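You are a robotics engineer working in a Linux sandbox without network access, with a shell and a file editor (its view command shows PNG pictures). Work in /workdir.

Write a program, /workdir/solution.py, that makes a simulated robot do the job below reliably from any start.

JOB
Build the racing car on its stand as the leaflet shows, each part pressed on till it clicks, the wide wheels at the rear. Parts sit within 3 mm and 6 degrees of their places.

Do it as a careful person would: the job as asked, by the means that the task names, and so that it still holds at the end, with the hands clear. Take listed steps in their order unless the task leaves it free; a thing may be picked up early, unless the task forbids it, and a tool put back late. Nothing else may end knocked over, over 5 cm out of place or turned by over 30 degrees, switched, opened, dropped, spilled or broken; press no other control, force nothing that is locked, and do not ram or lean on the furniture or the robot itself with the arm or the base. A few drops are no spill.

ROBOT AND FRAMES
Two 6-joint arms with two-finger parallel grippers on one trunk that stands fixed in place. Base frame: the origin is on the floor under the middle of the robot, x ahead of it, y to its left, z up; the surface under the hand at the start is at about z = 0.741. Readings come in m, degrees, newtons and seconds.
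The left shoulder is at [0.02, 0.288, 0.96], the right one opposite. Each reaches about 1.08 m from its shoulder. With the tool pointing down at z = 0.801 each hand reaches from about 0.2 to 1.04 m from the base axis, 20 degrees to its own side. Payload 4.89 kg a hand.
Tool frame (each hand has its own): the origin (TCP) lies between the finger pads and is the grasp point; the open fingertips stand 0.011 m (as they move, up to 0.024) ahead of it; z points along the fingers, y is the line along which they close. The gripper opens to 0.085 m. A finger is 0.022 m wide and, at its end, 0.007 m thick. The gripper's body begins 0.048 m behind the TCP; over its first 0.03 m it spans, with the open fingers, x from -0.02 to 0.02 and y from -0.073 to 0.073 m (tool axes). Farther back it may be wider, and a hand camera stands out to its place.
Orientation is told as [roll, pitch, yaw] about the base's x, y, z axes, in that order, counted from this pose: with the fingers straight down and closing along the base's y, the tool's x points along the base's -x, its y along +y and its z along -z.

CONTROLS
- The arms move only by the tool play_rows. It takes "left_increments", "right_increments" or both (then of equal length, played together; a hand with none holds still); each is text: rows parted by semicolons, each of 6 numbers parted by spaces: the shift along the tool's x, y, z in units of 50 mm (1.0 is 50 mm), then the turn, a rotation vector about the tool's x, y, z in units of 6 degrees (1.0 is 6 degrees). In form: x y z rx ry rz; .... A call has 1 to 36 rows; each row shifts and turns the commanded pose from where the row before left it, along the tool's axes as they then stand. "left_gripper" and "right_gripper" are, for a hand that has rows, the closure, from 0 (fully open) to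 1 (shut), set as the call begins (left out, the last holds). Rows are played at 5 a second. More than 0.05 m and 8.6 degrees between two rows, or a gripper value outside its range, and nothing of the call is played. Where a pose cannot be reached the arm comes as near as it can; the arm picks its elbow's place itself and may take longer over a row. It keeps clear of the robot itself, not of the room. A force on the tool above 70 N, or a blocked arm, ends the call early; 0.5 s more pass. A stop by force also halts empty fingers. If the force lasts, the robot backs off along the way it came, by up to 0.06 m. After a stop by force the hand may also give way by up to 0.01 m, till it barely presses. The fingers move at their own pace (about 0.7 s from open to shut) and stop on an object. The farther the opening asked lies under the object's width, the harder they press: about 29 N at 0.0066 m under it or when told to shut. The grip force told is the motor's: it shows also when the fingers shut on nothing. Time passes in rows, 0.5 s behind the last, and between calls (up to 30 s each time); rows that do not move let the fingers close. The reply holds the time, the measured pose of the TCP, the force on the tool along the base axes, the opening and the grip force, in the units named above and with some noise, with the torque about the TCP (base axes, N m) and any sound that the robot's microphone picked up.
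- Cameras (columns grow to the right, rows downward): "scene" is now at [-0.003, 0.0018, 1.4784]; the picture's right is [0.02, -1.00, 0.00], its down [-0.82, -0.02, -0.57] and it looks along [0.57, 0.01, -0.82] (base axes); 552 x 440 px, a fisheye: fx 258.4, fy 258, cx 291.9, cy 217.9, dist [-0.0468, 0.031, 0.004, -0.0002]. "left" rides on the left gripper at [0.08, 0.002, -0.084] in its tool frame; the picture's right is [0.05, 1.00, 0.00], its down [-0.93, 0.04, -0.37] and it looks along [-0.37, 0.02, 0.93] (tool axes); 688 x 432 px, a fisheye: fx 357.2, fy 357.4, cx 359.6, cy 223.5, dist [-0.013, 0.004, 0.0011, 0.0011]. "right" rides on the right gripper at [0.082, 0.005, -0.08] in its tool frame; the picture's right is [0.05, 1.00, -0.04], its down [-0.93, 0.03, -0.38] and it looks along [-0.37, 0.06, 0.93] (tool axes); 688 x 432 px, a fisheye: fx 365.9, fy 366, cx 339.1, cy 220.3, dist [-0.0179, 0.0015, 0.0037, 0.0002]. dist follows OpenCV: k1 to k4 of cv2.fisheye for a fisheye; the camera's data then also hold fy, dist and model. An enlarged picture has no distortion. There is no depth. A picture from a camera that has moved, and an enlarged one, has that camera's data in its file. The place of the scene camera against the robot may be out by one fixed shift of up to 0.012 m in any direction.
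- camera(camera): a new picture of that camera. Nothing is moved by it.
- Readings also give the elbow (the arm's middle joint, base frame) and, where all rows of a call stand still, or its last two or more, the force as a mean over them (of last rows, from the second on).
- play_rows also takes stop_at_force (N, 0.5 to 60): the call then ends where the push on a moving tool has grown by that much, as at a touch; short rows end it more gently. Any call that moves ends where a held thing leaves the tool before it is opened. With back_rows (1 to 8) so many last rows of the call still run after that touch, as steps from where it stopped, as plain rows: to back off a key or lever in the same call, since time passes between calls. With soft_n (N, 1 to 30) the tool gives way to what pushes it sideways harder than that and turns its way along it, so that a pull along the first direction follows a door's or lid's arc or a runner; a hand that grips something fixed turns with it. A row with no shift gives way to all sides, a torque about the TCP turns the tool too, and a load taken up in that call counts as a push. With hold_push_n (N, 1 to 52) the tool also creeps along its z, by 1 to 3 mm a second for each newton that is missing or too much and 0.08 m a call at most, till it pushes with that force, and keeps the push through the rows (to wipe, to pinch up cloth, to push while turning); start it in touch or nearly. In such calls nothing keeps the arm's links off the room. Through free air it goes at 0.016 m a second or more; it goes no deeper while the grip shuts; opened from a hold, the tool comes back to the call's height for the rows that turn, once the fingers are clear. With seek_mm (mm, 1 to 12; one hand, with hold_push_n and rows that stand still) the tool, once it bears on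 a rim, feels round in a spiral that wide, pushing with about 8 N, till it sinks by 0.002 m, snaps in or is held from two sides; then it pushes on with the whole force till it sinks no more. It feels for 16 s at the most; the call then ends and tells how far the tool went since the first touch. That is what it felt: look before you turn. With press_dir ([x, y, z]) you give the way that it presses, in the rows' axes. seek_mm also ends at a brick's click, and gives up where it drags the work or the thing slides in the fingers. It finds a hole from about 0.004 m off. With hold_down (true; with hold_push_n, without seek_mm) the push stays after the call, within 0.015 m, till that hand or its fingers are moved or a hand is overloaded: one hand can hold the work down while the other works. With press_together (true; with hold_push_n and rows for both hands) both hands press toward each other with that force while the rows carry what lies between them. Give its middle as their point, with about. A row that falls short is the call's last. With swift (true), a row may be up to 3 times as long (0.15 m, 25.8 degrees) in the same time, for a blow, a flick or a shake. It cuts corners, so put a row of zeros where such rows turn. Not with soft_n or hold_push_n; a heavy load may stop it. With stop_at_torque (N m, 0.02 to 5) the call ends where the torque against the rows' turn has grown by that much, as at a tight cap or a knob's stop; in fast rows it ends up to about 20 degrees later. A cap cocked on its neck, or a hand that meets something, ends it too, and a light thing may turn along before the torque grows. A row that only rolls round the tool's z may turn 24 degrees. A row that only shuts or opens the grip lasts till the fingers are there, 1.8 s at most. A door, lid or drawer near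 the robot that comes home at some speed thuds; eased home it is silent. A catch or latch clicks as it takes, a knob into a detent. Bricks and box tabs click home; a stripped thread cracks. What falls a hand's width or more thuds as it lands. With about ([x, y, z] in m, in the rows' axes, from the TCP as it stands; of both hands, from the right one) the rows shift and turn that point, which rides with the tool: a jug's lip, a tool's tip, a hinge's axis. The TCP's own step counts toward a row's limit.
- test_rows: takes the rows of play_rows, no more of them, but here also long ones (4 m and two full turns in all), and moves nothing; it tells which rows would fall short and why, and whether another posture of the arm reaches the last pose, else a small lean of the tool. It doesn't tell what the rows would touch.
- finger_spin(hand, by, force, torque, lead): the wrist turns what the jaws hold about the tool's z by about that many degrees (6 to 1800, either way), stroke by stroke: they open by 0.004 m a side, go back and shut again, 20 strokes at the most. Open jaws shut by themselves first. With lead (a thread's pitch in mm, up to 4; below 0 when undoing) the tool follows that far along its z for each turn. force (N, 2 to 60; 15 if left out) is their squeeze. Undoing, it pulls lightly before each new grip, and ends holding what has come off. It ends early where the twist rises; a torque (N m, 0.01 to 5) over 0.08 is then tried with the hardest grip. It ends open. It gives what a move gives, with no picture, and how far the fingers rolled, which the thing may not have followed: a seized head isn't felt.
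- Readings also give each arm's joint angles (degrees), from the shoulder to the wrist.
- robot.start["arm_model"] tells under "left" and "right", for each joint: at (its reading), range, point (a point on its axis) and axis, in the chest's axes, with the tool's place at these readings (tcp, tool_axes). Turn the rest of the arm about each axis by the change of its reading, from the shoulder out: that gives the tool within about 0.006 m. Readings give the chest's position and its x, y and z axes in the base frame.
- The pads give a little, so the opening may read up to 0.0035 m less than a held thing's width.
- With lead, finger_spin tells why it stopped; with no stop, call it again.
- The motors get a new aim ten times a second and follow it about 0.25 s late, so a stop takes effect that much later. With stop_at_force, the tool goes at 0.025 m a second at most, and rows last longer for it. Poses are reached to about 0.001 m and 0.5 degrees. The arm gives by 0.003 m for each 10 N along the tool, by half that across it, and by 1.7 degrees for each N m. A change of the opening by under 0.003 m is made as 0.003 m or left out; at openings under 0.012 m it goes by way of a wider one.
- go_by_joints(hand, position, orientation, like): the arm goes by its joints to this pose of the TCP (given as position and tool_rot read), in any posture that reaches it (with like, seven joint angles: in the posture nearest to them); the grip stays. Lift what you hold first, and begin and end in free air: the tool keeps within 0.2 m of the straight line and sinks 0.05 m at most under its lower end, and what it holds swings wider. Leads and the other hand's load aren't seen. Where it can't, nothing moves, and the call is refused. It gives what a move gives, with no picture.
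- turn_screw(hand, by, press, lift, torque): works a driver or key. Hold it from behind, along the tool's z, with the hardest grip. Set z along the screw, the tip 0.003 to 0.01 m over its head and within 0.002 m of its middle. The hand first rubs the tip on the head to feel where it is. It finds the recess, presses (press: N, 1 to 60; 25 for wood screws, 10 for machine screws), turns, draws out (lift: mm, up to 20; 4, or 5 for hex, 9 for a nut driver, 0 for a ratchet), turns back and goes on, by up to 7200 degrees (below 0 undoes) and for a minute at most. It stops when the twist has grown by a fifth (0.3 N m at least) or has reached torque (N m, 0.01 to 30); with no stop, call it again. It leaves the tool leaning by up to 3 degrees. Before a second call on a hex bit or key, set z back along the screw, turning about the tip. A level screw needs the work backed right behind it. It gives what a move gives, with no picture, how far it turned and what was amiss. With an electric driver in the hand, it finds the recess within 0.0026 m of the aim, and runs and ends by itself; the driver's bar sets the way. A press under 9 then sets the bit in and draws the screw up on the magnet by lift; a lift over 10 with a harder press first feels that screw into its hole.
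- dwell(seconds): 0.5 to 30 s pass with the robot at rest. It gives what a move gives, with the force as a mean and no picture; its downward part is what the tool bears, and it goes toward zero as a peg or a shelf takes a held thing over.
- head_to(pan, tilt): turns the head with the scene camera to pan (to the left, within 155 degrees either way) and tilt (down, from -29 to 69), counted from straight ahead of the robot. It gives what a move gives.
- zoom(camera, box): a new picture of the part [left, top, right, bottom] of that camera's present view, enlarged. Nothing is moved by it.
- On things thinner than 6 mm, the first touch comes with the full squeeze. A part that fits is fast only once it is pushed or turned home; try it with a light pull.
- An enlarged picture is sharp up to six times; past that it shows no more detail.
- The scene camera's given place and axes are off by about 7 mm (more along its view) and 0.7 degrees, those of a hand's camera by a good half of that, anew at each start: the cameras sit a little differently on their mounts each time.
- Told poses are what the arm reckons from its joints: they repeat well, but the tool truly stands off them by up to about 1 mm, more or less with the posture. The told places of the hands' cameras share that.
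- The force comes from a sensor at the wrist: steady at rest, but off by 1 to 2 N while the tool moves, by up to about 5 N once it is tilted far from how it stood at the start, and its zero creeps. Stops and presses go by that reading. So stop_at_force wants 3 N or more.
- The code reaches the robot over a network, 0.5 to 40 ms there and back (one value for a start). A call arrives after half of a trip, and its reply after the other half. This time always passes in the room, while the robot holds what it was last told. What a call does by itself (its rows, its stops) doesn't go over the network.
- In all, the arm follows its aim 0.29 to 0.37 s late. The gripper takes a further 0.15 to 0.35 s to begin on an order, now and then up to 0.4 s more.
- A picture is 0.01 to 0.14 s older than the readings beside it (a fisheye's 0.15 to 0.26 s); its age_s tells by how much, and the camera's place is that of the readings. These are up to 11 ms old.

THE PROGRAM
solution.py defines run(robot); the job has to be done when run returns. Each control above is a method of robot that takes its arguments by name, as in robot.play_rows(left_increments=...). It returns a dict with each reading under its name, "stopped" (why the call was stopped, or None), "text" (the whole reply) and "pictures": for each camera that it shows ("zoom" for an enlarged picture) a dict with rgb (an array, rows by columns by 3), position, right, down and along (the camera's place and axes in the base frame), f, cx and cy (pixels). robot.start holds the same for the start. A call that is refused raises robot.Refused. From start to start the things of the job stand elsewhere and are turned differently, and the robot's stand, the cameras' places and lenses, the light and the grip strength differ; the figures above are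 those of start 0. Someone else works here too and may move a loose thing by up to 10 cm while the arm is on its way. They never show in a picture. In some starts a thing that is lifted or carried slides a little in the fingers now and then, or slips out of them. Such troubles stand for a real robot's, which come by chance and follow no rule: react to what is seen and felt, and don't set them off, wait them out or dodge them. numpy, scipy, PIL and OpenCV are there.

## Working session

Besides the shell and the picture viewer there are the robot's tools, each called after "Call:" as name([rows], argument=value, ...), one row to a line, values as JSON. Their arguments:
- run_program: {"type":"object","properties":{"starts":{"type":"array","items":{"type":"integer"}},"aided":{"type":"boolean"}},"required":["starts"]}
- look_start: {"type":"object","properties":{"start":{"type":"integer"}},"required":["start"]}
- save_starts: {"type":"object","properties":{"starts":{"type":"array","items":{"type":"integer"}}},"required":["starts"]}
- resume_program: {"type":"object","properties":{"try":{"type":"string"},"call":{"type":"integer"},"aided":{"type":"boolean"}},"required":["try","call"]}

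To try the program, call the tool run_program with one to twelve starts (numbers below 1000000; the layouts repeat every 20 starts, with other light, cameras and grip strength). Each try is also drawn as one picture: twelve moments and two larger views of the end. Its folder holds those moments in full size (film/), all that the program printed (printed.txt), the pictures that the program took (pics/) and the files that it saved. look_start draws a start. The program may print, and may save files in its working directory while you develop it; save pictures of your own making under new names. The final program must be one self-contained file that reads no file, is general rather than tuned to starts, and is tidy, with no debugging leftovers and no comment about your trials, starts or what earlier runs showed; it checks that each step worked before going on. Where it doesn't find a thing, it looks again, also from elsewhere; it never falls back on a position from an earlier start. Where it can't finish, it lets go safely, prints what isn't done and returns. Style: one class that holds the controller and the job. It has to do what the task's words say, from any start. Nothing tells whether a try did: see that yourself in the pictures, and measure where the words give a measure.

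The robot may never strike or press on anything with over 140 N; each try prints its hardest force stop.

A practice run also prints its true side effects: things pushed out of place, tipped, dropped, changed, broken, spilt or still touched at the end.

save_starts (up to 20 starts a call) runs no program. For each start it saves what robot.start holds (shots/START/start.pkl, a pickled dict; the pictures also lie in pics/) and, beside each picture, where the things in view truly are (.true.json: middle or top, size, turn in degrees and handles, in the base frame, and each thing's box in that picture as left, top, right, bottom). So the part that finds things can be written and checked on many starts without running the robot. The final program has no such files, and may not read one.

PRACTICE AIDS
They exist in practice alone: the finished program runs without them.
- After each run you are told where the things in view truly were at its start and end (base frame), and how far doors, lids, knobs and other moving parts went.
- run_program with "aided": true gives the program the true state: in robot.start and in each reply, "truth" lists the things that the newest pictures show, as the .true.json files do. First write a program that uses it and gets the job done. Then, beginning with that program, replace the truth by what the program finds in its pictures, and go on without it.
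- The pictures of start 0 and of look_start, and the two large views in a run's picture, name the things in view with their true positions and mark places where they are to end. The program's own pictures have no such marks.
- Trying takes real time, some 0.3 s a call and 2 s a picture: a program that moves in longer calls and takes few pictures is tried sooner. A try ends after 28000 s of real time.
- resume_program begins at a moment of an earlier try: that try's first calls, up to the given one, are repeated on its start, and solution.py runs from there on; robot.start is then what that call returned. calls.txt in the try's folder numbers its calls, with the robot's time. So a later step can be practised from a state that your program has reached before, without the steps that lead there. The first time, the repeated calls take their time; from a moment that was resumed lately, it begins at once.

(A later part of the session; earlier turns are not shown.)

```bash
cd /workdir && cat src/f_seeing.py; cat dev/debug.py dev/build.sh dev/summ.py dev/ed.py
```

```text
    # ------------------------------------------------------------ looking

    def look(self, hand, target, radius):
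        """An enlarged picture of a ball round the target."""
        lens, tool = self.lenses[hand], self.tool(hand)
        seen = carry(inv(tool @ self.mounts[hand] @ self.corrections[hand]), target)
        pixel = [lens['cx'], lens['cy']] + lens['f'] * np.arccos(unit(seen)[2]) * unit(seen[:2])
        size = np.array(np.shape(lens['rgb'])[1::-1])
        half = min(lens['f'] * np.arctan(radius / norm(seen)), size[1] / 2)
        pixel = np.clip(pixel, half, size - half)
        reply = self.robot.zoom(camera=hand, box=[int(v) for v in (*pixel - half, *pixel + half)])
        view = view_of(reply['pictures']['zoom'], self.corrections[hand])
        view.screens = [body(gripper(round(self.width(hand)), camera=False), tool)]
        if hand in self.ground_hues:
            prepare(view, norm(seen), *self.ground_hues[hand])
        return view

    def viewpoint(self, hand, target, way, distance):
        """A safe pose from which the hand's camera sees the target about along that way."""
        cloud, outward = self.cloud(), unit((target - shoulder(hand)) * [1, 1, 0])
        changes = product(np.arange(0, 1.7, 0.1), (0, -20, 20), (1, 1.2, 1.5))
        for lean, swing, farther in sorted(changes, key=lambda c: c[0] + abs(c[1]) / 150 + c[2]):
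            sight = unit(way + lean * outward)
            side = carry(turn(swing * DEG * Z), np.cross(Z, way))
            side = unit(side - sight * (side @ sight))
            pose = (frame(target - farther * distance * sight, np.c_[np.cross(side, sight), side, sight])
                    @ turn(14 * DEG * Y) @ frame(-self.mounts[hand][:3, 3]))
            if np.isfinite(self.effort(hand, pose)) and self.room(pose, OPEN, cloud) > 24:
                return pose
        raise RuntimeError('there is no place to look from')

    def look_round(self, hand, target, distance, radius):
        """Pictures of the target from three sides."""
        dx, dy, _ = target - shoulder(hand)
        views = []
        for angle in np.arctan2(dy, dx) + np.array([-110, 0, 110]) * DEG:
            pose = self.viewpoint(hand, target, unit(0.6 * heading(angle) - Z), distance)
            self.go(hand, pose, None if self.held[hand] else OPEN)
            views.append(self.look(hand, target, radius))
        return views

    def find_board(self):
        """Finds the board roughly with the scene camera."""
        lens, points = self.lenses['scene'], grid(frame([720, 0, 750]), (450, 850), 5)
        box_ = [int(lens[axis] + half) for half in (-175, 175) for axis in ('cx', 'cy')]
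        for pan, tilt in [(0, 45), (-12, 40), (12, 50)]:
            self.robot.head_to(pan=pan, tilt=tilt)
            self.state = self.robot.dwell(seconds=0.6)
            view = view_of(self.robot.zoom(camera='scene', box=box_)['pictures']['zoom'])
            self.board = board_outline(points, hues(rectified(view, points)[0])[..., 0])
            if self.board:
                return
        raise RuntimeError('the board was not found')

    def calibrate(self, hand):
        """Finds how the hand's camera sits by looking at the fingers."""
        for place in [(-220, 250, 250), (-150, 150, 280), (-260, 330, 230)]:
            place = carry(self.board.pose, np.multiply(place, [1, SIDE[hand], 1]))
            self.go(hand, frame(np.maximum(place, [480, -np.inf, 0]), TOOL_DOWN), OPEN)
            view = self.look(hand, carry(self.tool(hand), 5 * Z), 67.5)
            view.screens = []
            correction, match = mount_error(view, self.tool(hand))
            if match > 0.6:
                self.corrections[hand] = correction
                return
        raise RuntimeError(f'the {hand} camera does not show the fingers')

    def sweep(self, hand, spread):
        """Overlapping pictures of that hand's half of the board."""
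        def cell(across_, along):
            return carry(self.board.pose, spread * np.array([across_, SIDE[hand] * along, 0]))

        views = []
        for across_, along in [(-148, 390), (128, 390), (128, 130), (-148, 130)]:
            way = unit((0.28 + across_ / 1700) * self.board.pose[:3, 0] - Z)
            self.go(hand, self.viewpoint(hand, cell(across_, along), way, 450), OPEN)
            views += [self.look(hand, cell(across_, a), 175 * spread) for a in (along, 520 - along)]
        if hand not in self.ground_hues:
            self.ground_hues[hand] = ground_hues(views, self.board)
            for view in views:
                prepare(view, 470, *self.ground_hues[hand])
        return views

    def survey(self, spread=1.0):
        """Looks over the whole workplace and finds the car and every loose part."""
        views = [view for hand in SIDE for view in self.sweep(hand, spread)]
        first = not self.parts
        if first:
            self.board = measured_board(views, self.board) or self.board
            self.leaflet = leaflet_behind(views, self.board)
        self.find_car(views, grid(self.board.pose @ frame(12 * Z), self.board.half, 4))
        if first:
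            self.measure_car()
        self.find_parts(views, grid(self.board.pose @ frame(12 * Z), self.board.half + 130 * spread, 4))
        if first:
            self.bumps = bumps_on(views, self.board)

    def around(self, centre):
        return grid(frame([*centre[:2], self.board.pose[2, 3] + 12]), (150, 150), 4)

    def find_car(self, views, points):
        for view, thing in product(views, self.leaflet):
            silence(view, thing)
        spots = likely_spots(views, self.car.model, points, 3)
        found = search(views, self.car, self.board, spots, self.leaflet, (5, 3, 2, 1.2, 0.8),
                       0.0 if self.parts else 0.04)
        if found.merit < 0.25:
            raise RuntimeError('the car was not found')
        self.stand_car(found.pose)

    def stand_car(self, pose):
        """Takes a fitted pose for the car, which stands level, and any growth as the kit's scale."""
        growth = norm(pose[:3, 0])
        if abs(growth - 1) > 1e-5:
            self.scale *= growth
            self.car = part_of('chassis', self.scale)
        level = turn(np.arctan2(pose[1, 0], pose[0, 0]) * Z)
        self.car.pose = frame(carry(pose, 36 * Z / growth) - 36 * Z) @ level
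        if self.parts:
            self.car.pose[2, 3] = self.board.pose[2, 3]

    def measure_car(self):
        """Takes the kit's scale and the board's height from close pictures of the chassis."""
        centre = middle(self.car)
        views = self.look_round(nearer_hand(centre), centre, 330, 160)
        thing = body(self.car.model, self.car.pose, freedom(4, swing=3, growth=0.02))
        fit(views, [thing], FINE, slack=0.1)
        self.stand_car(thing.pose)
        self.board.pose[2, 3] = self.car.pose[2, 3]
        self.parts = [part_of(name, self.scale, place) for name, place in LEAFLET]

    def check_car(self, views):
        """Tells whether the car stands about where it stood, and if so takes its exact pose."""
        car = body(self.car.model, self.car.pose, freedom(3, 0.3, swing=3))
        fit(views, [car], (5, *FINE))
        if car.match > 0.3:
            self.car.pose = car.pose
        return car.match > 0.3

    def locate_car(self, hand):
        """Finds the car again after it has moved."""
        self.forget(self.car)
        centre = self.car.last_seen
        self.travel(hand, frame(max(0, centre[2] + 170 - self.tool(hand)[2, 3]) * Z) @ self.tool(hand))
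        self.find_car(self.look_round(hand, centre, 400, 240), self.around(centre))

    def forget(self, part):
        if part.pose is not None:
            part.last_seen, part.pose = middle(part), None
            part.last_seen[2] = self.board.pose[2, 3] + 25

    def find_parts(self, views, points):
        """Gives each loose part a pose. The clearest and largest finds are taken first."""
        def accept(part, found):
            rivals = self.things(self.car, *self.leaflet) + part.mistakes
            if not any(overlap(found, rival) for rival in rivals):
                part.pose = found.pose
                for view in views:
                    silence(view, found)

        def best_find(part, count):
            spots = [spot for spot in likely_spots(views, part.model, points, count)
                     if all(norm(spot - middle(mistake)) > 25 for mistake in part.mistakes)]
            return search(views, part, self.board, spots, self.things())

        for view in views:
            silence(view, self.car)
        loose = [part for part in self.parts if not part.mounted]
        former = [(part, best_fit(views, part, [part.pose], self.things(part), (2, 1.2, 0.8), 0))
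                  for part in loose
                  if part.pose is not None and len(showing(views, middle(part), -20)) > 1]
        for part, _ in former:
            self.forget(part)
        for part, found in former:
            if found.merit > 0.4:
                accept(part, found)
        for least, smallest, count in [(0.55, 29, 3), (0.45, 18, 8), (0.45, 0, 8), (0.35, 0, 8),
                                       (0.15, 0, 8)]:
            finds = [(part, best_find(part, count)) for part in loose if part.pose is None
                     and (part.round or part.model.radius > smallest * self.scale)]
            for part, found in sorted(finds, key=lambda find: -find[1].merit - 0.2 * find[0].round):
                if found.merit > least:
                    accept(part, found)

    def inspect(self, part):
        """Looks at a part closely, and tells whether it is there."""
        centre, others = middle(part), self.things(part)
        views = self.look_round(nearer_hand(centre), centre, 240, part.model.radius + 30)
        found = max(best_fit(views, part, flipped(part), others, FINE, 0),
                    search(views, part, self.board, [centre], others, FINE),
                    key=lambda result: result.merit)
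        if found.merit < 0.3:
            part.mistakes.append(body(part.model, part.pose))
            self.forget(part)
            return False
        part.pose, part.mistakes = at_rest(part, found.pose), []
        beside = cdist(self.bumps[:, :2], carry(part.pose, part.model.coarse)[:, :2]).min(1) > 3
        self.bumps = self.bumps[beside]
        return True

    def locate(self, part):
        """Makes sure where a part lies, and looks for it ever farther afield if need be."""
        if self.car.pose is None:
            self.locate_car(nearer_hand(self.car.last_seen))
        if part.pose is not None and self.inspect(part):
            return
        for spread in (None, 1.0, 1.15, 1.3):
            if spread:
                self.survey(spread)
            elif part.last_seen is not None:
                views = self.look_round(nearer_hand(part.last_seen), part.last_seen, 400, 170)
                self.find_parts(views, self.around(part.last_seen))
            if part.pose is not None and self.inspect(part):
                return
        raise RuntimeError('it was not found')


import pickle, time, traceback, os
np.set_printoptions(suppress=True,linewidth=200,precision=2)
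def six(T): return (step_of(T)*[1,1,1,57.3,57.3,57.3]).round(2)+0
def overlay(v,things,size=400,others=(),crop=True,gamma=.7):
    im=(255*(v.rgb[:,:,::-1]/255.)**gamma).astype(np.uint8)
    U=[project(v,carry(inv(v.pose)@t.pose,visible_edges(v,t,[*things,*others])[0])) for t in things]
    u=project(v,carry(inv(v.pose)@things[0].pose,things[0].model.cloud))
    lo,hi=(u.min(0),u.max(0)) if crop else (np.zeros(2),v.size*1.)
    k=size/((hi-lo).max()*(1.4 if crop else 1)); A=np.c_[-np.eye(2)*k,size/2+k*(lo+hi)/2]
    im=cv2.warpAffine(im,A,(size,size),flags=cv2.INTER_LINEAR)
    for u,c in zip(U,[(0,255,0),(255,0,255),(0,255,255)]*9):
        for p in u@A[:,:2].T+A[:,2]: cv2.circle(im,tuple(int(x) for x in np.round(p*16)),10,c,-1,cv2.LINE_AA,4)
    return im
class Spy:
    def __init__(s,r): s.r=r; s.start=r.start; s.Refused=r.Refused; s.n=0; s.truth={}; s.log=open('log.txt','w'); s.shots=0; s.peak=s.feels=s.troubles=0
    def __getattr__(s,k):
        def f(**a):
            o=getattr(s.r,k)(**a); s.n+=1
            if k in('zoom','camera'): s.shots+=1; s.truth=o.get('truth') or []; print(s.n,k,a,file=s.log)
            else:
                hs=[h for h in SIDE if h+'_increments' in a]; s.peak=max([s.peak]+[norm(o[h+'_ft_force']) for h in hs]); s.feels+=any(a[h+'_increments'].count(';')>18 for h in hs)
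                print(s.n,k[:4],'t%.0f'%o.get('time',0),*['%s=%s'%(q[:6],v.count(';')+1 if 'incr' in q else np.round(v,2).tolist()) for q,v in a.items()],*['%s p%s r%s F%s T%s w%.1f g%.0f'%(h[0],np.array(o[h+'_position'])*1000,np.array(o[h+'_tool_rot']),np.array(o[h+'_ft_force']),np.array(o[h+'_torque']),o[h+'_gripper_width']*1000,o[h+'_gripper_force']) for h in hs],(o.get('stopped') or '').replace('the force on the tool changed by as much as was asked','force').split('; the commanded')[0],[l for l in o['text'].split('\n') if not l.startswith(('left','right','time','chest','head','stopped'))] or '',file=s.log,flush=True)
            return o
        return f
class Dev(CarBuilder):
    def __init__(s,r):
        if RESUME: s.robot=r; s.state=r.start
        else: super().__init__(r)
    def say(s,*a): print('#%d'%s.robot.n,*a,file=s.out,flush=True); print('##',*a,file=s.robot.log,flush=True)
    def snap(s):
        for p in [s.car,*s.parts]: p.model.sketches.clear()
        pickle.dump({k:v for k,v in vars(s).items() if k not in('robot','out')},open('snap%d.pkl'%s.robot.n,'wb')); s.say('snap t%.0f cpu%.0f'%(s.state['time'],time.process_time()))
    def save(s,name,ims): cv2.imwrite('v%04d_%s.jpg'%(s.robot.n,name.replace(' ','')),np.hstack(ims))
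    def err(s,p,pose=None):
        T=[t for t in s.robot.truth if all(w in t['name'] for w in p.name.split())]
        return min((np.array(t['centre'])*1000-carry(p.pose if pose is None else pose,p.model.middle) for t in T),key=norm).round(1) if T else ''
    def survey(s,*a):
        super().survey(*a); s.say('survey scale %.4f'%s.scale,'car',six(s.car.pose)[[0,1,2,5]],'bumps',len(s.bumps),'missing',[p.name for p in s.parts if p.pose is None and not p.mounted])
    def look_round(s,*a):
        s.robot.last=super().look_round(*a); return s.robot.last
    def inspect(s,p):
        old=p.pose; r=super().inspect(p); s.say('inspect',p.name,*((middle(p).round(),'up',p.pose[2,:3].round(2)+0,'moved %.1f %.0f'%(norm(middle(p)-carry(old,p.model.middle)),norm(turn_of(inv(old)@p.pose))/DEG),s.err(p)) if p.pose is not None else ('NOT THERE',carry(old,p.model.middle).round())),'m%.2f'%max(MERITS[-3:]))
        s.save('in_'+p.name,[overlay(v,[body(p.model,old if p.pose is None else p.pose)],300) for v in s.robot.last]); return r
    def pick(s,m):
        s.say('pick',m.part.name,m.hand,'w%.1f+%.0f'%(m.width,m.opening-m.width),'tip',carry(m.grip,fingertip(m.width)*Z).round(1)+0,'z',m.grip[:3,2].round(2)+0,'x',m.grip[:3,0].round(1)+0,'slant %.0f %.0f'%(slant(m.start@m.grip)/DEG,slant(m.goal@m.grip)/DEG))
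        super().pick(m); s.say('  held w%.1f'%s.width(m.hand),'fix',six(inv(m.start)@m.part.pose),'match %.2f'%MATCH[-1])
    def sight(s,m,*a):
        g=m.grip; v=super().sight(m,*a); s.say('  sight',six(inv(g)@m.grip),'m',np.array(MATCH[-6:]))
        s.save('si_'+m.part.name,[overlay(v,[v.screens[-1],s.car],600,crop=False)] if 0 else [overlay(Record(**{**vars(v),'screens':v.screens[:1]}),[v.screens[-1]]+[s.car]*(m.part is not s.car),600,crop=False)]); return v
    def check_car(s,V):
        c=s.car.pose; r=super().check_car(V); s.say('  car',six(inv(c)@s.car.pose)[[0,1,2,5]],'m%.2f len%.0f'%(MATCH[-1],FITS[-1][1][0].length)); return r
    def press(s,ways):
        for h in ways:
            m=s.held[h]
            if m: s.say('  touch at',six(inv(s.car.pose@m.part.seat)@s.tool(h)@inv(m.grip)),'tries',s.robot.feels)
        s.robot.peak=0; n=s.robot.n; h=next(iter(ways)); p=s.tool(h); r=super().press(ways); s.say('  press',s.clicked,'peak %.0f'%s.robot.peak,'steps',s.robot.n-n-1,'sunk %.1f'%((s.tool(h)-p)[:3,3]@ways[h]),'after',s.force(h)); return r
    def line_up(s,*a):
        super().line_up(*a); s.robot.feels=0
    def advance(s,p):
        try: super().advance(p)
        except RuntimeError as e:
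            s.say('TROUBLE',*['%s:%d'%(f.name,f.lineno) for f in traceback.extract_tb(e.__traceback__)][2:],e); s.robot.troubles+=1
            if s.robot.troubles>=TROUBLES: raise ValueError('enough')
            raise
    def attach(s,p):
        super().attach(p); s.say('MOUNTED',p.name); s.snap()
    def refresh(s):
        for p,(n,place) in zip(s.parts,LEAFLET): vars(p).update({k:v for k,v in vars(part_of(n,s.scale,place)).items() if k not in('pose','mounted')})
        s.car.last_seen=s.car.grips=None
    def get_ready(s):
        if RESUME: vars(s).update(pickle.load(open(RESUME,'rb'))); s.robot.n=int(RESUME.split('snap')[1][:-4]); s.state=s.robot.start; s.refresh()
        else: super().get_ready(); s.snap()
    def build_in(s,p):
        if not p.mounted and (not ONLY or p.name in ONLY): super().build_in(p)
MERITS=[]; MATCH=[]; FITS=[]
_best_fit=best_fit; _fit=fit
def best_fit(*a):
    r=_best_fit(*a); MERITS.append(r.merit); return r
def fit(views,things,*a,**k):
    _fit(views,things,*a,**k); MATCH.extend(t.match for t in things); FITS[:]=[(views,things)]
def run(robot):
    d=Dev(Spy(robot)); d.out=open('out.txt','w')
    try: d.run()
    except Exception as e: d.say(*['%s:%d'%(f.name,f.lineno) for f in traceback.extract_tb(e.__traceback__)][2:],repr(e)); print('exception')
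#!/bin/bash
# build.sh final | build.sh [RESUME path] [ONLY names,] [extra file]
cd /workdir
if [ "$1" = final ]; then cat src/[a-z]_*.py > solution.py
else (cat src/[a-z]_*.py dev/debug.py $3; echo "RESUME='$1'; ONLY=[n for n in '$2'.split(',') if n]; TROUBLES=${T:-3}") > solution.py; fi
python3 -m py_compile solution.py && wc -l solution.py
#!/usr/bin/env python3
import sys,glob,re
for pat in sys.argv[1:]:
  for R in sorted(glob.glob('/workdir/runs/%s*'%pat),key=lambda r:int(r.split('start')[1])):
    out=[]; cur=''
    try: L=open(R+'/out.txt').read().split('\n')
    except OSError: continue
    for l in L:
        w=l.split()
        if len(w)<2: continue
        if w[1]=='pick': cur+=w[2][0].lower()
        elif w[1]=='touch' and int(w[-1])>1: cur+='~%s'%w[-1]
        elif w[1]=='press': cur+=('+' if w[2]=='True' else '-')+w[4]
        elif w[1]=='MOUNTED': out.append(cur); cur=''
        elif w[1]=='TROUBLE': cur+=' <%s %s> '%(w[0],' '.join(x.split(':')[0] for x in w[2:]))
        elif 'NOT THERE' in l: cur+=' <%s not there> '%w[0]
        elif w[1]=='survey': cur+='[S%s] '%(l.split('missing')[1] if not l.endswith('[]') else '')
        elif 'Error' in l or 'Refused' in l: cur+=' !!'+l[-200:]
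    print(R.split('/')[-1],*out,cur,'|',L[-2].split()[0])
def sub(f,a,b):
    f='/workdir/'+f; s=open(f).read(); assert s.count(a)==1,(f,a[:60],s.count(a)); open(f,'w').write(s.replace(a,b))
def put(f,name,text):
    """replace def `name` (function or method) by text"""
    import re
    f='/workdir/'+f; L=open(f).read().split('\n'); idx=[i for i,l in enumerate(L) if re.match(r'( {4})?def %s\('%name,l)]
    ind=len(text.lstrip('\n'))-len(text.lstrip()) if text.strip() else None
    idx=[i for i in idx if ind is None or len(L[i])-len(L[i].lstrip())==ind]; assert len(idx)==1,(name,idx)
    i=idx[0]; ind=len(L[i])-len(L[i].lstrip()); j=i+1
    while j<len(L) and (not L[j].strip() or len(L[j])-len(L[j].lstrip())>ind): j+=1
    if text.strip():
        while not L[j-1].strip(): j-=1
    open(f,'w').write('\n'.join(L[:i]+(text.strip('\n').split('\n') if text.strip() else [])+L[j:]))
```

```bash
cd /workdir && cat src/c_vision.py src/c_vision2.py
```

```text
# ---------------------------------------------------------------- pictures

def camera_pose(picture):
    left, _, right = np.linalg.svd(np.array([picture[k] for k in ('right', 'down', 'along')]).T)
    return frame(1000 * np.array(picture['position']), left @ right)


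def view_of(picture, correction=np.eye(4)):
    """An enlarged picture with the pose of the camera that took it."""
    rgb = np.asarray(picture['rgb'])
    return Record(pose=camera_pose(picture) @ correction, focal=picture['f'], rgb=rgb,
                  centre=np.array([picture['cx'], picture['cy']]),
                  size=np.array(rgb.shape[1::-1]), screens=[], blurs={})


def project(view, points):
    """The pixels of points that are given in the camera's frame."""
    return view.centre + view.focal * points[..., :2] / np.maximum(points[..., 2:], 1.0)


def within(view, pixels, border=3):
    return ((pixels > border) & (pixels < view.size - 1 - border)).all(-1)


def blurred(view, sigma):
    """The picture smoothed, on a scale that makes dark and light edges count alike."""
    level = round(np.log2(max(sigma / 0.9, 1)))
    if level not in view.blurs:
        tones = 16 * np.sqrt(view.rgb.astype(np.float32) + 8)
        view.blurs[level] = cv2.GaussianBlur(tones, (0, 0), 0.9 * 2 ** level)
    return view.blurs[level]


def sample(image, pixels):
    return cv2.remap(image, pixels.astype(np.float32), None, cv2.INTER_LINEAR,
                     borderMode=cv2.BORDER_REPLICATE)


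def grid(pose, half, pitch):
    """Points that cover a rectangle in the pose's x-y plane."""
    xs, ys = [pitch * np.arange(-round(h / pitch), round(h / pitch) + 1) for h in half]
    return carry(pose, np.stack(np.broadcast_arrays(xs[None], ys[:, None], 0.0), -1))


def rectified(view, points):
    """What the view shows at a grid's points, and which of them lie in the picture."""
    seen = carry(inv(view.pose), points)
    pitch = norm(points[0, 1] - points[0, 0]) * view.focal / max(np.median(seen[..., 2]), 100)
    pixels = project(view, seen)
    return sample(blurred(view, 0.5 * pitch), pixels), within(view, pixels)


def hues(tones):
    """Blue against red, green against both, and brightness, as logarithms."""
    return 2 * np.log(tones / 256) @ np.array([[-1, 0, 1], [-0.5, 1, -0.5], [1 / 3] * 3], np.float32).T


def board_outline(points, blueness):
    """The blue rectangle that is most like the board: its pose and half sizes."""
    pitch = norm(points[0, 1] - points[0, 0])
    best, found = 0.45, None
    for level in np.linspace(*np.percentile(blueness, [30, 97]), 14):
        mask = cv2.morphologyEx((blueness > level).astype(np.uint8), cv2.MORPH_OPEN, np.ones((3, 3)))
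        for patch in cv2.findContours(mask, cv2.RETR_LIST, cv2.CHAIN_APPROX_SIMPLE)[0]:
            area = cv2.contourArea(patch) * pitch ** 2
            if area > np.prod(BOARD):
                corners = sample(points, cv2.boxPoints(cv2.minAreaRect(patch))[None])[0]
                sides = sorted(corners[[0, 2]] - corners[1], key=norm)
                half = norm(sides, axis=1) / 2
                likeness = area / (4 * half.prod()) - abs(np.log(half / BOARD)).sum()
                if likeness > best:
                    away = unit(np.cross(sides[1] * np.sign(sides[1][1]), Z))
                    axes = np.array([away, np.cross(Z, away), Z]).T
                    best, found = likeness, Record(pose=frame(corners.mean(0), axes), half=half)
    return found


# ---------------------------------------------------------------- matching edges

FINE = 3, 2, 1.2, 0.8, 0.5  # how far edges are looked for, round by round


def body(model, pose, spread=None, axes=np.eye(3), **more):
    """A model at a pose. spread: how far it may shift and turn along the axes, and grow."""
    return Record(model=model, pose=pose, spread=spread, axes=axes, **more)


def middle(thing):
    return carry(thing.pose, thing.model.middle)


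def freedom(shift, lift=None, tilt=0.0, swing=None, growth=0.0):
    lift, swing = shift if lift is None else lift, tilt if swing is None else swing
    return np.array([shift, shift, lift, tilt * DEG, tilt * DEG, swing * DEG, growth]) + 1e-5


def in_sight(view, thing, points, owner, others):
    """Which points of a thing's model lie in the picture with nothing before them."""
    places, eye = carry(thing.pose, points), view.pose[:3, 3]
    clear = within(view, project(view, carry(inv(view.pose), places)))
    way = unit(middle(thing) - eye)
    for other in [thing, *view.screens, *(o for o in others if o is not thing)]:
        rows = np.flatnonzero(clear)
        near = norm(np.cross(middle(other) - eye, way)) < other.model.radius + thing.model.radius
        if near and len(rows):
            back = inv(other.pose)
            clear[rows] = ~hidden(other.model, carry(back, places[rows]), carry(back, eye),
                                  owner[rows] if other is thing else None)
    return clear


def visible_edges(view, thing, others):
    rows, points, weight = contour(thing.model, carry(inv(thing.pose), view.pose[:3, 3]))
    clear = in_sight(view, thing, points, thing.model.owner[rows], others)
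    return points[clear], thing.model.tangent[rows[clear]], weight[clear]


def edge_offsets(view, pose, edges, reach):
    """How far the picture's edges lie beside the model's, and how strong they are."""
    points, tangents, weight = edges
    relative = inv(view.pose) @ pose
    seen = carry(relative, points)
    pixels = project(view, seen)
    along = unit(project(view, carry(relative, points + 0.1 * tangents)) - pixels)
    normal = along[:, ::-1] * [-1, 1]
    zoom = view.focal / seen[:, 2].mean()
    step = max(0.7, reach * zoom / 5)
    image = blurred(view, max(0.9, 0.6 * step))
    offsets = step * np.arange(-10, 11)
    lines = pixels[:, None] + offsets[:, None] * normal[:, None]
    profile = sum(sample(image, lines + k * max(1, zoom / 2) * along[:, None]) for k in (-1, 0, 1))
    slope = norm(profile[:, 2:] - profile[:, :-2], axis=2) * max(0.6, 1.3 / step) / 3
    before, peak, after, offsets = slope[:, :-2], slope[:, 1:-1], slope[:, 2:], offsets[2:-2]
    merit = (((peak >= before) & (peak > after)) * peak / (peak + 12)
             * np.exp(-0.5 * (offsets / max(reach * zoom, 2)) ** 2))
    best = np.arange(len(merit)), merit.argmax(1)
    before, peak, after = before[best], peak[best], after[best]
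    fraction = np.clip(0.5 * (before - after) / (before - 2 * peak + after - 1e-6), -1, 1)
    offset = (offsets[best[1]] + step * fraction) * seen[:, 2] / view.focal
    trust = ((merit[best] > 0) * peak ** 2 / (peak ** 2 + 64)
             / (1 + (offset / max(0.15, 0.4 * reach, 0.5 / zoom)) ** 2))
    ways = np.c_[normal, -(normal * seen[:, :2]).sum(1) / seen[:, 2]] @ view.pose[:3, :3].T
    return Record(offset=offset, weight=weight * trust, ways=ways, normal=normal,
                  places=carry(pose, points), length=weight.sum())


def fit(views, things, reaches, others=(), slack=0.02):
    """Moves the things till their edges lie on the pictures' edges.

    slack is how far each picture may be out. Each thing gets the length of its
    edges in sight, and as its match the share of them that was found.
    """
    first = 7 * len(things)
    prior = np.diag(np.r_[np.zeros(first), np.repeat(np.ones(len(views)) / slack, 2) ** 2])
    for k, thing in enumerate(things):
        axes = block_diag(thing.axes, thing.axes, 1) / thing.spread
        prior[7 * k:7 * k + 7, 7 * k:7 * k + 7] = axes @ axes.T
    moved, edges = np.zeros(len(prior)), {}
    for count, reach in enumerate(np.repeat(reaches, 2)):
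        normal, pull = prior.copy(), -prior @ moved
        for k, thing in enumerate(things):
            thing.length = found = 0.0
            for j, view in enumerate(views):
                if count % 4 == 0:
                    edges[k, j] = visible_edges(view, thing, [*things, *others])
                if len(edges[k, j][0]) > 4:
                    columns = np.r_[7 * k:7 * k + 7, first + 2 * j, first + 2 * j + 1]
                    pose = frame(view.pose[:3, :2] @ moved[columns[7:]]) @ thing.pose
                    got = edge_offsets(view, pose, edges[k, j], reach)
                    arms = got.places - middle(thing)
                    rows = np.c_[got.ways, np.cross(arms, got.ways), (arms * got.ways).sum(1),
                                 got.normal]
                    weight = got.weight / max(0.5, reach) ** 2
                    normal[np.ix_(columns, columns)] += rows.T @ (rows * weight[:, None])
                    pull[columns] += rows.T @ (weight * got.offset)
                    thing.length += got.length
                    found += got.weight.sum()
            thing.match = found / (thing.length + 10)
        change = np.linalg.solve(normal, pull)
        moved += change
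        for thing, step in zip(things, change[:first].reshape(-1, 7)):
            pivot = frame(middle(thing))
            grown = frame(axes=(1 + step[6] * (thing.spread[6] > 1e-4)) * np.eye(3))
            thing.pose = pivot @ nudge(step) @ grown @ inv(pivot) @ thing.pose


def mount_error(view, tool):
    """How a hand's camera sits off its told place, from a view of the open fingers."""
    model, trials = shape(fingers(OPEN + 0.15), spacing=1.0), []
    for shift in sorted(product(range(-3, 4), repeat=3), key=norm):
        start = frame(view.pose[:3, :3] @ np.multiply(shift, [4, 4, 7])) @ tool
        trials.append(body(model, start, freedom(10, tilt=0.01)))
        fit([view], trials[-1:], [5, 3, 2, 1])
        trials[-1].spread = freedom(10, tilt=0.5)
        fit([view], trials[-1:], [1, 0.6, 0.4, 0.3])
        if sum(trial.match > 0.65 for trial in trials) == 3:
            break
    best = max(trials, key=lambda trial: trial.match)
    return inv(view.pose) @ tool @ inv(best.pose) @ view.pose, best.match


# ---------------------------------------------------------------- searching

DIRECTIONS = 8


def fitness(colours, mean, scatter):
    return -0.5 * (((colours - mean) / scatter) ** 2).sum(-1) - np.log(scatter).sum()


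def paint_votes(colours, wood):
    """For each paint, how well the colours speak for it against the ground: -1 to 1."""
    ground = np.maximum(fitness(colours, [0, 0, -0.04], [0.03, 0.018, 0.15]),
                        fitness(colours, wood - [0, 0, 0.05], [0.07, 0.028, 0.17]))
    ground = np.maximum(ground, -0.5)
    return np.array([np.clip((fitness(colours, *paint) - ground) / 2, -1, 1)
                     for paint in PAINTS.values()])


def prepare(view, distance, blue, wood):
    """Gives a view its maps of votes for each edge direction and each paint."""
    view.shrink = shrink = max(1, round(1.5 * view.focal / distance))
    colours = hues(blurred(view, 0.45 * shrink)[::shrink, ::shrink])
    light = np.concatenate([[0.0]] + [
        (colours - ground)[norm((colours - ground)[..., :2], axis=2) < 0.05, 2]
        for ground in (blue, wood)])
    view.blue, view.wood = blue + np.median(light) * Z, wood - blue
    image = blurred(view, 0.45 * shrink)
    dx, dy = [cv2.Sobel(image, cv2.CV_32F, k, 1 - k, scale=shrink / 8) for k in (1, 0)]
    xx, xy, yy = (dx * dx).sum(2), (dx * dy).sum(2), (dy * dy).sum(2)
    angle, strength = np.arctan2(2 * xy, xx - yy), (xx + yy) / (xx + yy + 150)
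    spread = cv2.getStructuringElement(cv2.MORPH_ELLIPSE, (2 * shrink + 1,) * 2)
    lines = [cv2.dilate(strength * np.cos(angle - 2 * np.pi * k / DIRECTIONS).clip(0) ** 2, spread)
             for k in range(DIRECTIONS)]
    lines = np.array(lines)[:, ::shrink, ::shrink]
    votes = np.concatenate([1.3 * lines - 0.6 * lines.mean(0) - 0.3,
                            paint_votes(colours - view.blue, view.wood)])
    view.votes = np.pad(100 * votes[:, 1:-1, 1:-1], [(0, 0), (1, 1), (1, 1)]).astype(np.int8)


def silence(view, thing):
    """Takes the votes away from the part of a view that a known thing covers."""
    covered = np.zeros(view.votes.shape[1:], np.uint8)
    pixels = project(view, carry(inv(view.pose) @ thing.pose, thing.model.rim)) / view.shrink
    for owner in np.unique(thing.model.owner):
        outline = cv2.convexHull(pixels[thing.model.owner == owner].round().astype(np.int32))
        cv2.fillConvexPoly(covered, outline, 1)
    view.votes[:, cv2.dilate(covered, np.ones((3, 3))) > 0] = 0


def facing(model, eye):
    return np.flatnonzero((unit(eye - model.spots) * model.normals).sum(1) > 0.25)


def paint_numbers(model, rows):
    return np.array([list(PAINTS).index(paint) for paint in model.paints])[model.spot_owner[rows]]


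def sketch(model, eye, count=56):
    """Some edge points and some paint spots of a model, as seen from about that side."""
    key = tuple(np.round(5 * unit(eye - model.middle)).astype(int))
    if key not in model.sketches:
        def evenly(weight):
            marks = (np.arange(count) + 0.5) / count * weight.sum()
            return np.searchsorted(np.cumsum(weight), marks)

        eye = model.middle + 450 * unit(eye - model.middle)
        rows, points, weight = contour(model, eye)
        weight *= norm(np.cross(model.tangent[rows], unit(eye - points)), axis=1)
        lines = evenly(weight * ~hidden(model, points, eye, model.owner[rows]))
        spots = facing(model, eye)[::1 + len(model.spots) // 800]
        area = (unit(eye - model.spots[spots]) * model.normals[spots]).sum(1)
        spots = spots[evenly(area * ~hidden(model, model.spots[spots], eye, model.spot_owner[spots]))]
        ends = points[lines] + model.tangent[rows[lines]]
        model.sketches[key] = (np.array([points[lines], model.spots[spots], ends]),
                               DIRECTIONS + paint_numbers(model, spots))
    return model.sketches[key]


def tally(view, model, poses, shifts):
    """The view's votes for a model at each of the poses, moved by each of the shifts."""
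    relative = inv(view.pose) @ poses
    points, paints = map(np.array, zip(*[sketch(model, back[:3, 3]) for back in inv(relative)]))
    seen = np.einsum('tij,tknj->tkni', relative[:, :3, :3], points) + relative[:, None, None, :3, 3]
    pixels = project(view, seen) / view.shrink
    dx, dy = np.moveaxis(pixels[:, 2] - pixels[:, 0], -1, 0)
    lines = np.round(np.arctan2(dx, -dy) * DIRECTIONS / np.pi).astype(int) % DIRECTIONS
    moves = np.vstack([0 * Z, shifts]) + carry(poses[0], model.middle)
    moves = project(view, carry(inv(view.pose), moves)) / view.shrink
    moves = np.round(moves[1:] - moves[0]).astype(int)
    wide = abs(moves).max()
    votes = np.pad(view.votes, [(0, 0), (2 * wide,) * 2, (2 * wide,) * 2])
    windows = sliding_window_view(votes, (2 * wide + 1,) * 2, axis=(1, 2))
    corner = np.clip(np.round(pixels[:, :2]) + wide, 0, np.subtract(windows.shape[2:0:-1], 1))
    picked = windows[np.stack([lines, paints], 1), *np.moveaxis(corner.astype(int), -1, 0)[::-1]]
    sums = picked.sum((1, 2), dtype=np.int16)
    return sums[:, wide + moves[:, 1], wide + moves[:, 0]] / (200.0 * lines.shape[1])


def likely_spots(views, model, points, count):
    """The grid points round which the views show most of the model's paints."""
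    paints = DIRECTIONS + paint_numbers(model, slice(None))
    shares = np.bincount(paints) / len(paints)
    pitch = norm(points[0, 1] - points[0, 0])
    pixels = [project(view, carry(inv(view.pose), points)) for view in views]
    cover = np.maximum(sum(within(view, p) for view, p in zip(views, pixels)), 1)
    amount = sum(sample(np.tensordot(shares, view.votes[:len(shares)].clip(0), 1), p / view.shrink)
                 for view, p in zip(views, pixels)) / cover
    amount = cv2.GaussianBlur(amount, (0, 0), 0.35 * model.radius / pitch)
    spots, least = [], 0.15 * amount.max()
    while len(spots) < count and amount.max() > least:
        spots.append(points.reshape(-1, 3)[amount.argmax()])
        amount[norm(points - spots[-1], axis=2) < 14 + 0.4 * model.radius] = 0
    return spots


def paint_match(views, thing, others):
    """How well the colours on a thing agree with its paints (-1 to 1), and how often it is seen."""
    model, votes, counts, sightings = thing.model, *np.zeros((2, len(PAINTS))), 0.0
    for view in views:
        rows = facing(model, carry(inv(thing.pose), view.pose[:3, 3]))
        rows = rows[::1 + len(model.spots) // 1000]
        pixels = project(view, carry(inv(view.pose) @ thing.pose, model.spots[rows]))
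        clear = in_sight(view, thing, model.spots[rows], model.spot_owner[rows], others)
        colours = hues(sample(blurred(view, 1), pixels[None])[0]) - view.blue
        paints = paint_numbers(model, rows)
        np.add.at(votes, paints, clear * paint_votes(colours, view.wood)[paints, range(len(rows))])
        np.add.at(counts, paints, clear)
        sightings += within(view, pixels).mean()
    return votes @ (counts + 3) ** -0.5 / (np.sqrt(counts).sum() + 1), sightings


def showing(views, spot, radius=0):
    """The views that show something of a ball round the spot."""
    seen = [carry(inv(view.pose), spot) for view in views]
    return [view for view, point in zip(views, seen)
            if within(view, project(view, point), -radius * view.focal / norm(point))]


def supports(board, spot):
    """What a thing at the spot may lie on: the board, the table or the step between them."""
    local = carry(inv(board.pose), spot) * [1, 1, 0]
    side = np.argmax(abs(local[:2]) - board.half)
    beyond, outward = abs(local[side]) - board.half[side], np.sign(local[side]) * np.eye(3)[side]
    choices = [(beyond < 25, 0, 0), (beyond > -10, 1, 0), (-25 < beyond < 40, 0.45, 18)]
    return [board.pose @ frame(local - drop * BOARD_THICKNESS * Z)
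            @ turn(lean * DEG * np.cross(Z, outward)) for likely, drop, lean in choices if likely]


def guesses(views, model, lies, support, count):
    """The best few poses of a model that lies near the support's origin, with their votes."""
    views = showing(views, support[:3, 3], 0.5 * model.radius)
    turns = np.linspace(0, 2 * np.pi, 4 * round(max(7, model.radius / 4)), endpoint=False)
    poses = np.array([support @ turn(angle * Z) @ lie for lie in lies for angle in turns])
    shifts = grid(np.eye(4), [14 + 0.25 * model.radius] * 2, 1.5).reshape(-1, 3)
    votes = sum((tally(view, model, poses, shifts) for view in views),
                np.zeros((len(poses), len(shifts))))
    best = votes.max(1).reshape(len(lies), -1)
    peaks = np.where((best >= np.roll(best, 1, 1)) & (best >= np.roll(best, -1, 1)), best, -9)
    return [(peaks.flat[k] / max(1, len(views)) ** 0.7, frame(shifts[votes[k].argmax()]) @ poses[k])
            for k in np.argsort(-peaks.ravel())[:count]]


def best_fit(views, part, poses, others, reaches, growth):
    """Fits a part from each of the poses and gives the result with the highest merit."""
    results = [body(part.model, np.eye(4), merit=-1.0)]
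    for pose in poses:
        thing = body(part.model, pose, freedom(4, tilt=10, growth=growth))
        near = showing(views, middle(thing), 0.5 * part.model.radius)
        fit(near, [thing], reaches, others, slack=0.15)
        colour, sightings = paint_match(near, thing, others)
        detail = np.sqrt(thing.length / (9 * part.model.radius * max(sightings, 1)))
        usual = (np.array(part.ups) @ thing.pose[2, :3]).max() > 0.8
        level = max(lie[2, :3] @ unit(thing.pose[2, :3]) for lie in part.lies) > np.cos(6 * DEG)
        thing.merit = (thing.match - 0.18) * detail + 0.25 * colour + 0.06 * (usual - 1.0 + level)
        results.append(thing)
    return max(results, key=lambda result: result.merit)


def flipped(thing):
    """A thing's pose, and the half-turned poses that it could be mistaken for."""
    pivot = frame(thing.model.spots.mean(0))
    axes = 0 * Z, X, Y, Z, unit(Z - X)
    return [thing.pose @ pivot @ turn(np.pi * axis) @ inv(pivot) for axis in axes]


def search(views, part, board, spots, others, reaches=(3, 2, 1.2, 0.8), growth=0.0):
    """The best match of a part that lies near one of the spots."""
    found = []
    for spot in spots:
        here = [guess for support in supports(board, spot)
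                for guess in guesses(views, part.model, part.lies, support, 6)]
        found += sorted(here, key=lambda guess: -guess[0])[:7]
    poses = [pose for _, pose in sorted(found, key=lambda guess: -guess[0])[:14]]
    best = best_fit(views, part, poses, others, reaches, growth)
    return best_fit(views, part, flipped(best) if poses else [], others, reaches, growth)


def at_rest(part, pose):
    """A fitted pose, levelled if the part lies flat; a wheel's x is turned upward."""
    if part.round:
        pose = pose @ turn(np.arctan2(pose[2, 1], pose[2, 0]) * Z)
    up = max((pose[:3, :3] @ lie[2, :3] for lie in part.lies), key=lambda up: up[2])
    pivot = frame(carry(pose, part.model.middle))
    return pivot @ turn(np.cross(up, Z)) @ inv(pivot) @ pose if up[2] > np.cos(4 * DEG) else pose


def overlap(first, second):
    """Whether two things claim the same place."""
    return norm((middle(first) - middle(second))[:2]) < 0.45 * min(
        first.model.radius + second.model.radius, 55)


def mosaic(views, points, balanced=False):
    """The hues that each view shows at a grid's points, masked where it shows none."""
    layers = []
    for view in views:
        tones, seen = rectified(view, points)
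        colours = hues(tones) - (view.blue if balanced else 0)
        layers.append(np.ma.array(colours, mask=np.repeat(~seen[..., None], 3, 2)))
    return np.ma.stack(layers)


def measured_board(views, rough):
    """The board's outline at the height at which the views agree about its rim."""
    def discord(lift):
        colours = mosaic(views, grid(rough.pose @ frame(lift * Z), rough.half + 70, 6), True)
        wood = np.array([view.wood for view in views])[:, None, None]
        return (abs(colours - wood) * [1, 1, 0.2]).sum(-1).clip(0.1, 0.25).var(0).mean()

    lift = 0
    for steps in (np.arange(-70, 71, 10), np.arange(-6, 7, 2)):
        lift = min(lift + steps, key=discord)
    return outlined_board(views, rough, rough.pose[2, 3] + lift)


def outlined_board(views, rough, height):
    points = grid(frame((height - rough.pose[2, 3]) * Z) @ rough.pose, rough.half + 70, 2.5)
    blueness = mosaic(views, points, True)[..., 0].clip(-0.4, -0.1).mean(0).filled(-0.4)
    return board_outline(points, 1.0 * (blueness > -0.25))


def leaflet_behind(views, board):
    """The leaflet as a wedge, from the white of its foot behind the board."""
    strip = frame([board.half[0] + 64, 0, -BOARD_THICKNESS])
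    local = grid(strip, (55, board.half[1] + 60), 3)
    colours = np.ma.median(mosaic(views, carry(board.pose, local), True), 0).filled(0)
    wood = np.median([view.wood for view in views], 0)
    greyness = norm((colours - PAINTS['grey'][0])[..., :2], axis=2)
    paper = greyness < np.minimum(0.2, norm((colours - wood)[..., :2], axis=2))
    mask = cv2.morphologyEx(paper.astype(np.uint8), cv2.MORPH_CLOSE, np.ones((3, 9)))
    mask = cv2.morphologyEx(mask, cv2.MORPH_OPEN, np.ones((25, 3)))
    count, labels, sizes, _ = cv2.connectedComponentsWithStats(mask)
    if count < 2:
        return []
    xs, ys, _ = local[labels == 1 + sizes[1:, cv2.CC_STAT_AREA].argmax()].T
    foot, ys = xs.min() - 3, ys[xs < xs.min() + 30]
    corners = [(foot + x, y, z - BOARD_THICKNESS) for y in (ys.min() - 10, ys.max() + 10)
               for x, z in [(0, 0), (0, 5), (160, 290), (200, 290), (200, 0)]]
    return [body(shape([solid('grey', corners)], spacing=6), board.pose)]


def ground_hues(views, board):
    """The hues of the board and of the table, as one camera shows them."""
    local = grid(np.eye(4), board.half + 110, 4)
    colours = np.ma.median(mosaic(views, carry(board.pose, local)), 0)
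    inside = (abs(local[..., :2]) < board.half - 30).all(2)
    outside = (abs(local[..., :2]) > board.half + 30).any(2) & (local[..., 0] < board.half[0])
    return [np.ma.median(colours[where], 0).filled(0) for where in (inside, outside)]


def bumps_on(views, board):
    """The tops of the chocks: what is neither bare board nor a known thing in any view."""
    points = grid(board.pose @ frame(6 * Z), board.half - 8, 2)
    bare = seen = np.zeros(points.shape[:2], bool)
    for view, colours in zip(views, mosaic(views, points, True)):
        pixels = project(view, carry(inv(view.pose), points)) / view.shrink
        free = sample(cv2.erode(view.votes.any(0).astype(np.float32), np.ones((3, 3))), pixels) > 0.9
        seen, bare = seen | free, bare | (colours[..., 0].filled(-1) > -0.3)
    mask = cv2.morphologyEx((seen & ~bare).astype(np.uint8), cv2.MORPH_OPEN, np.ones((3, 3)))
    return points[mask > 0] + 2 * Z
```

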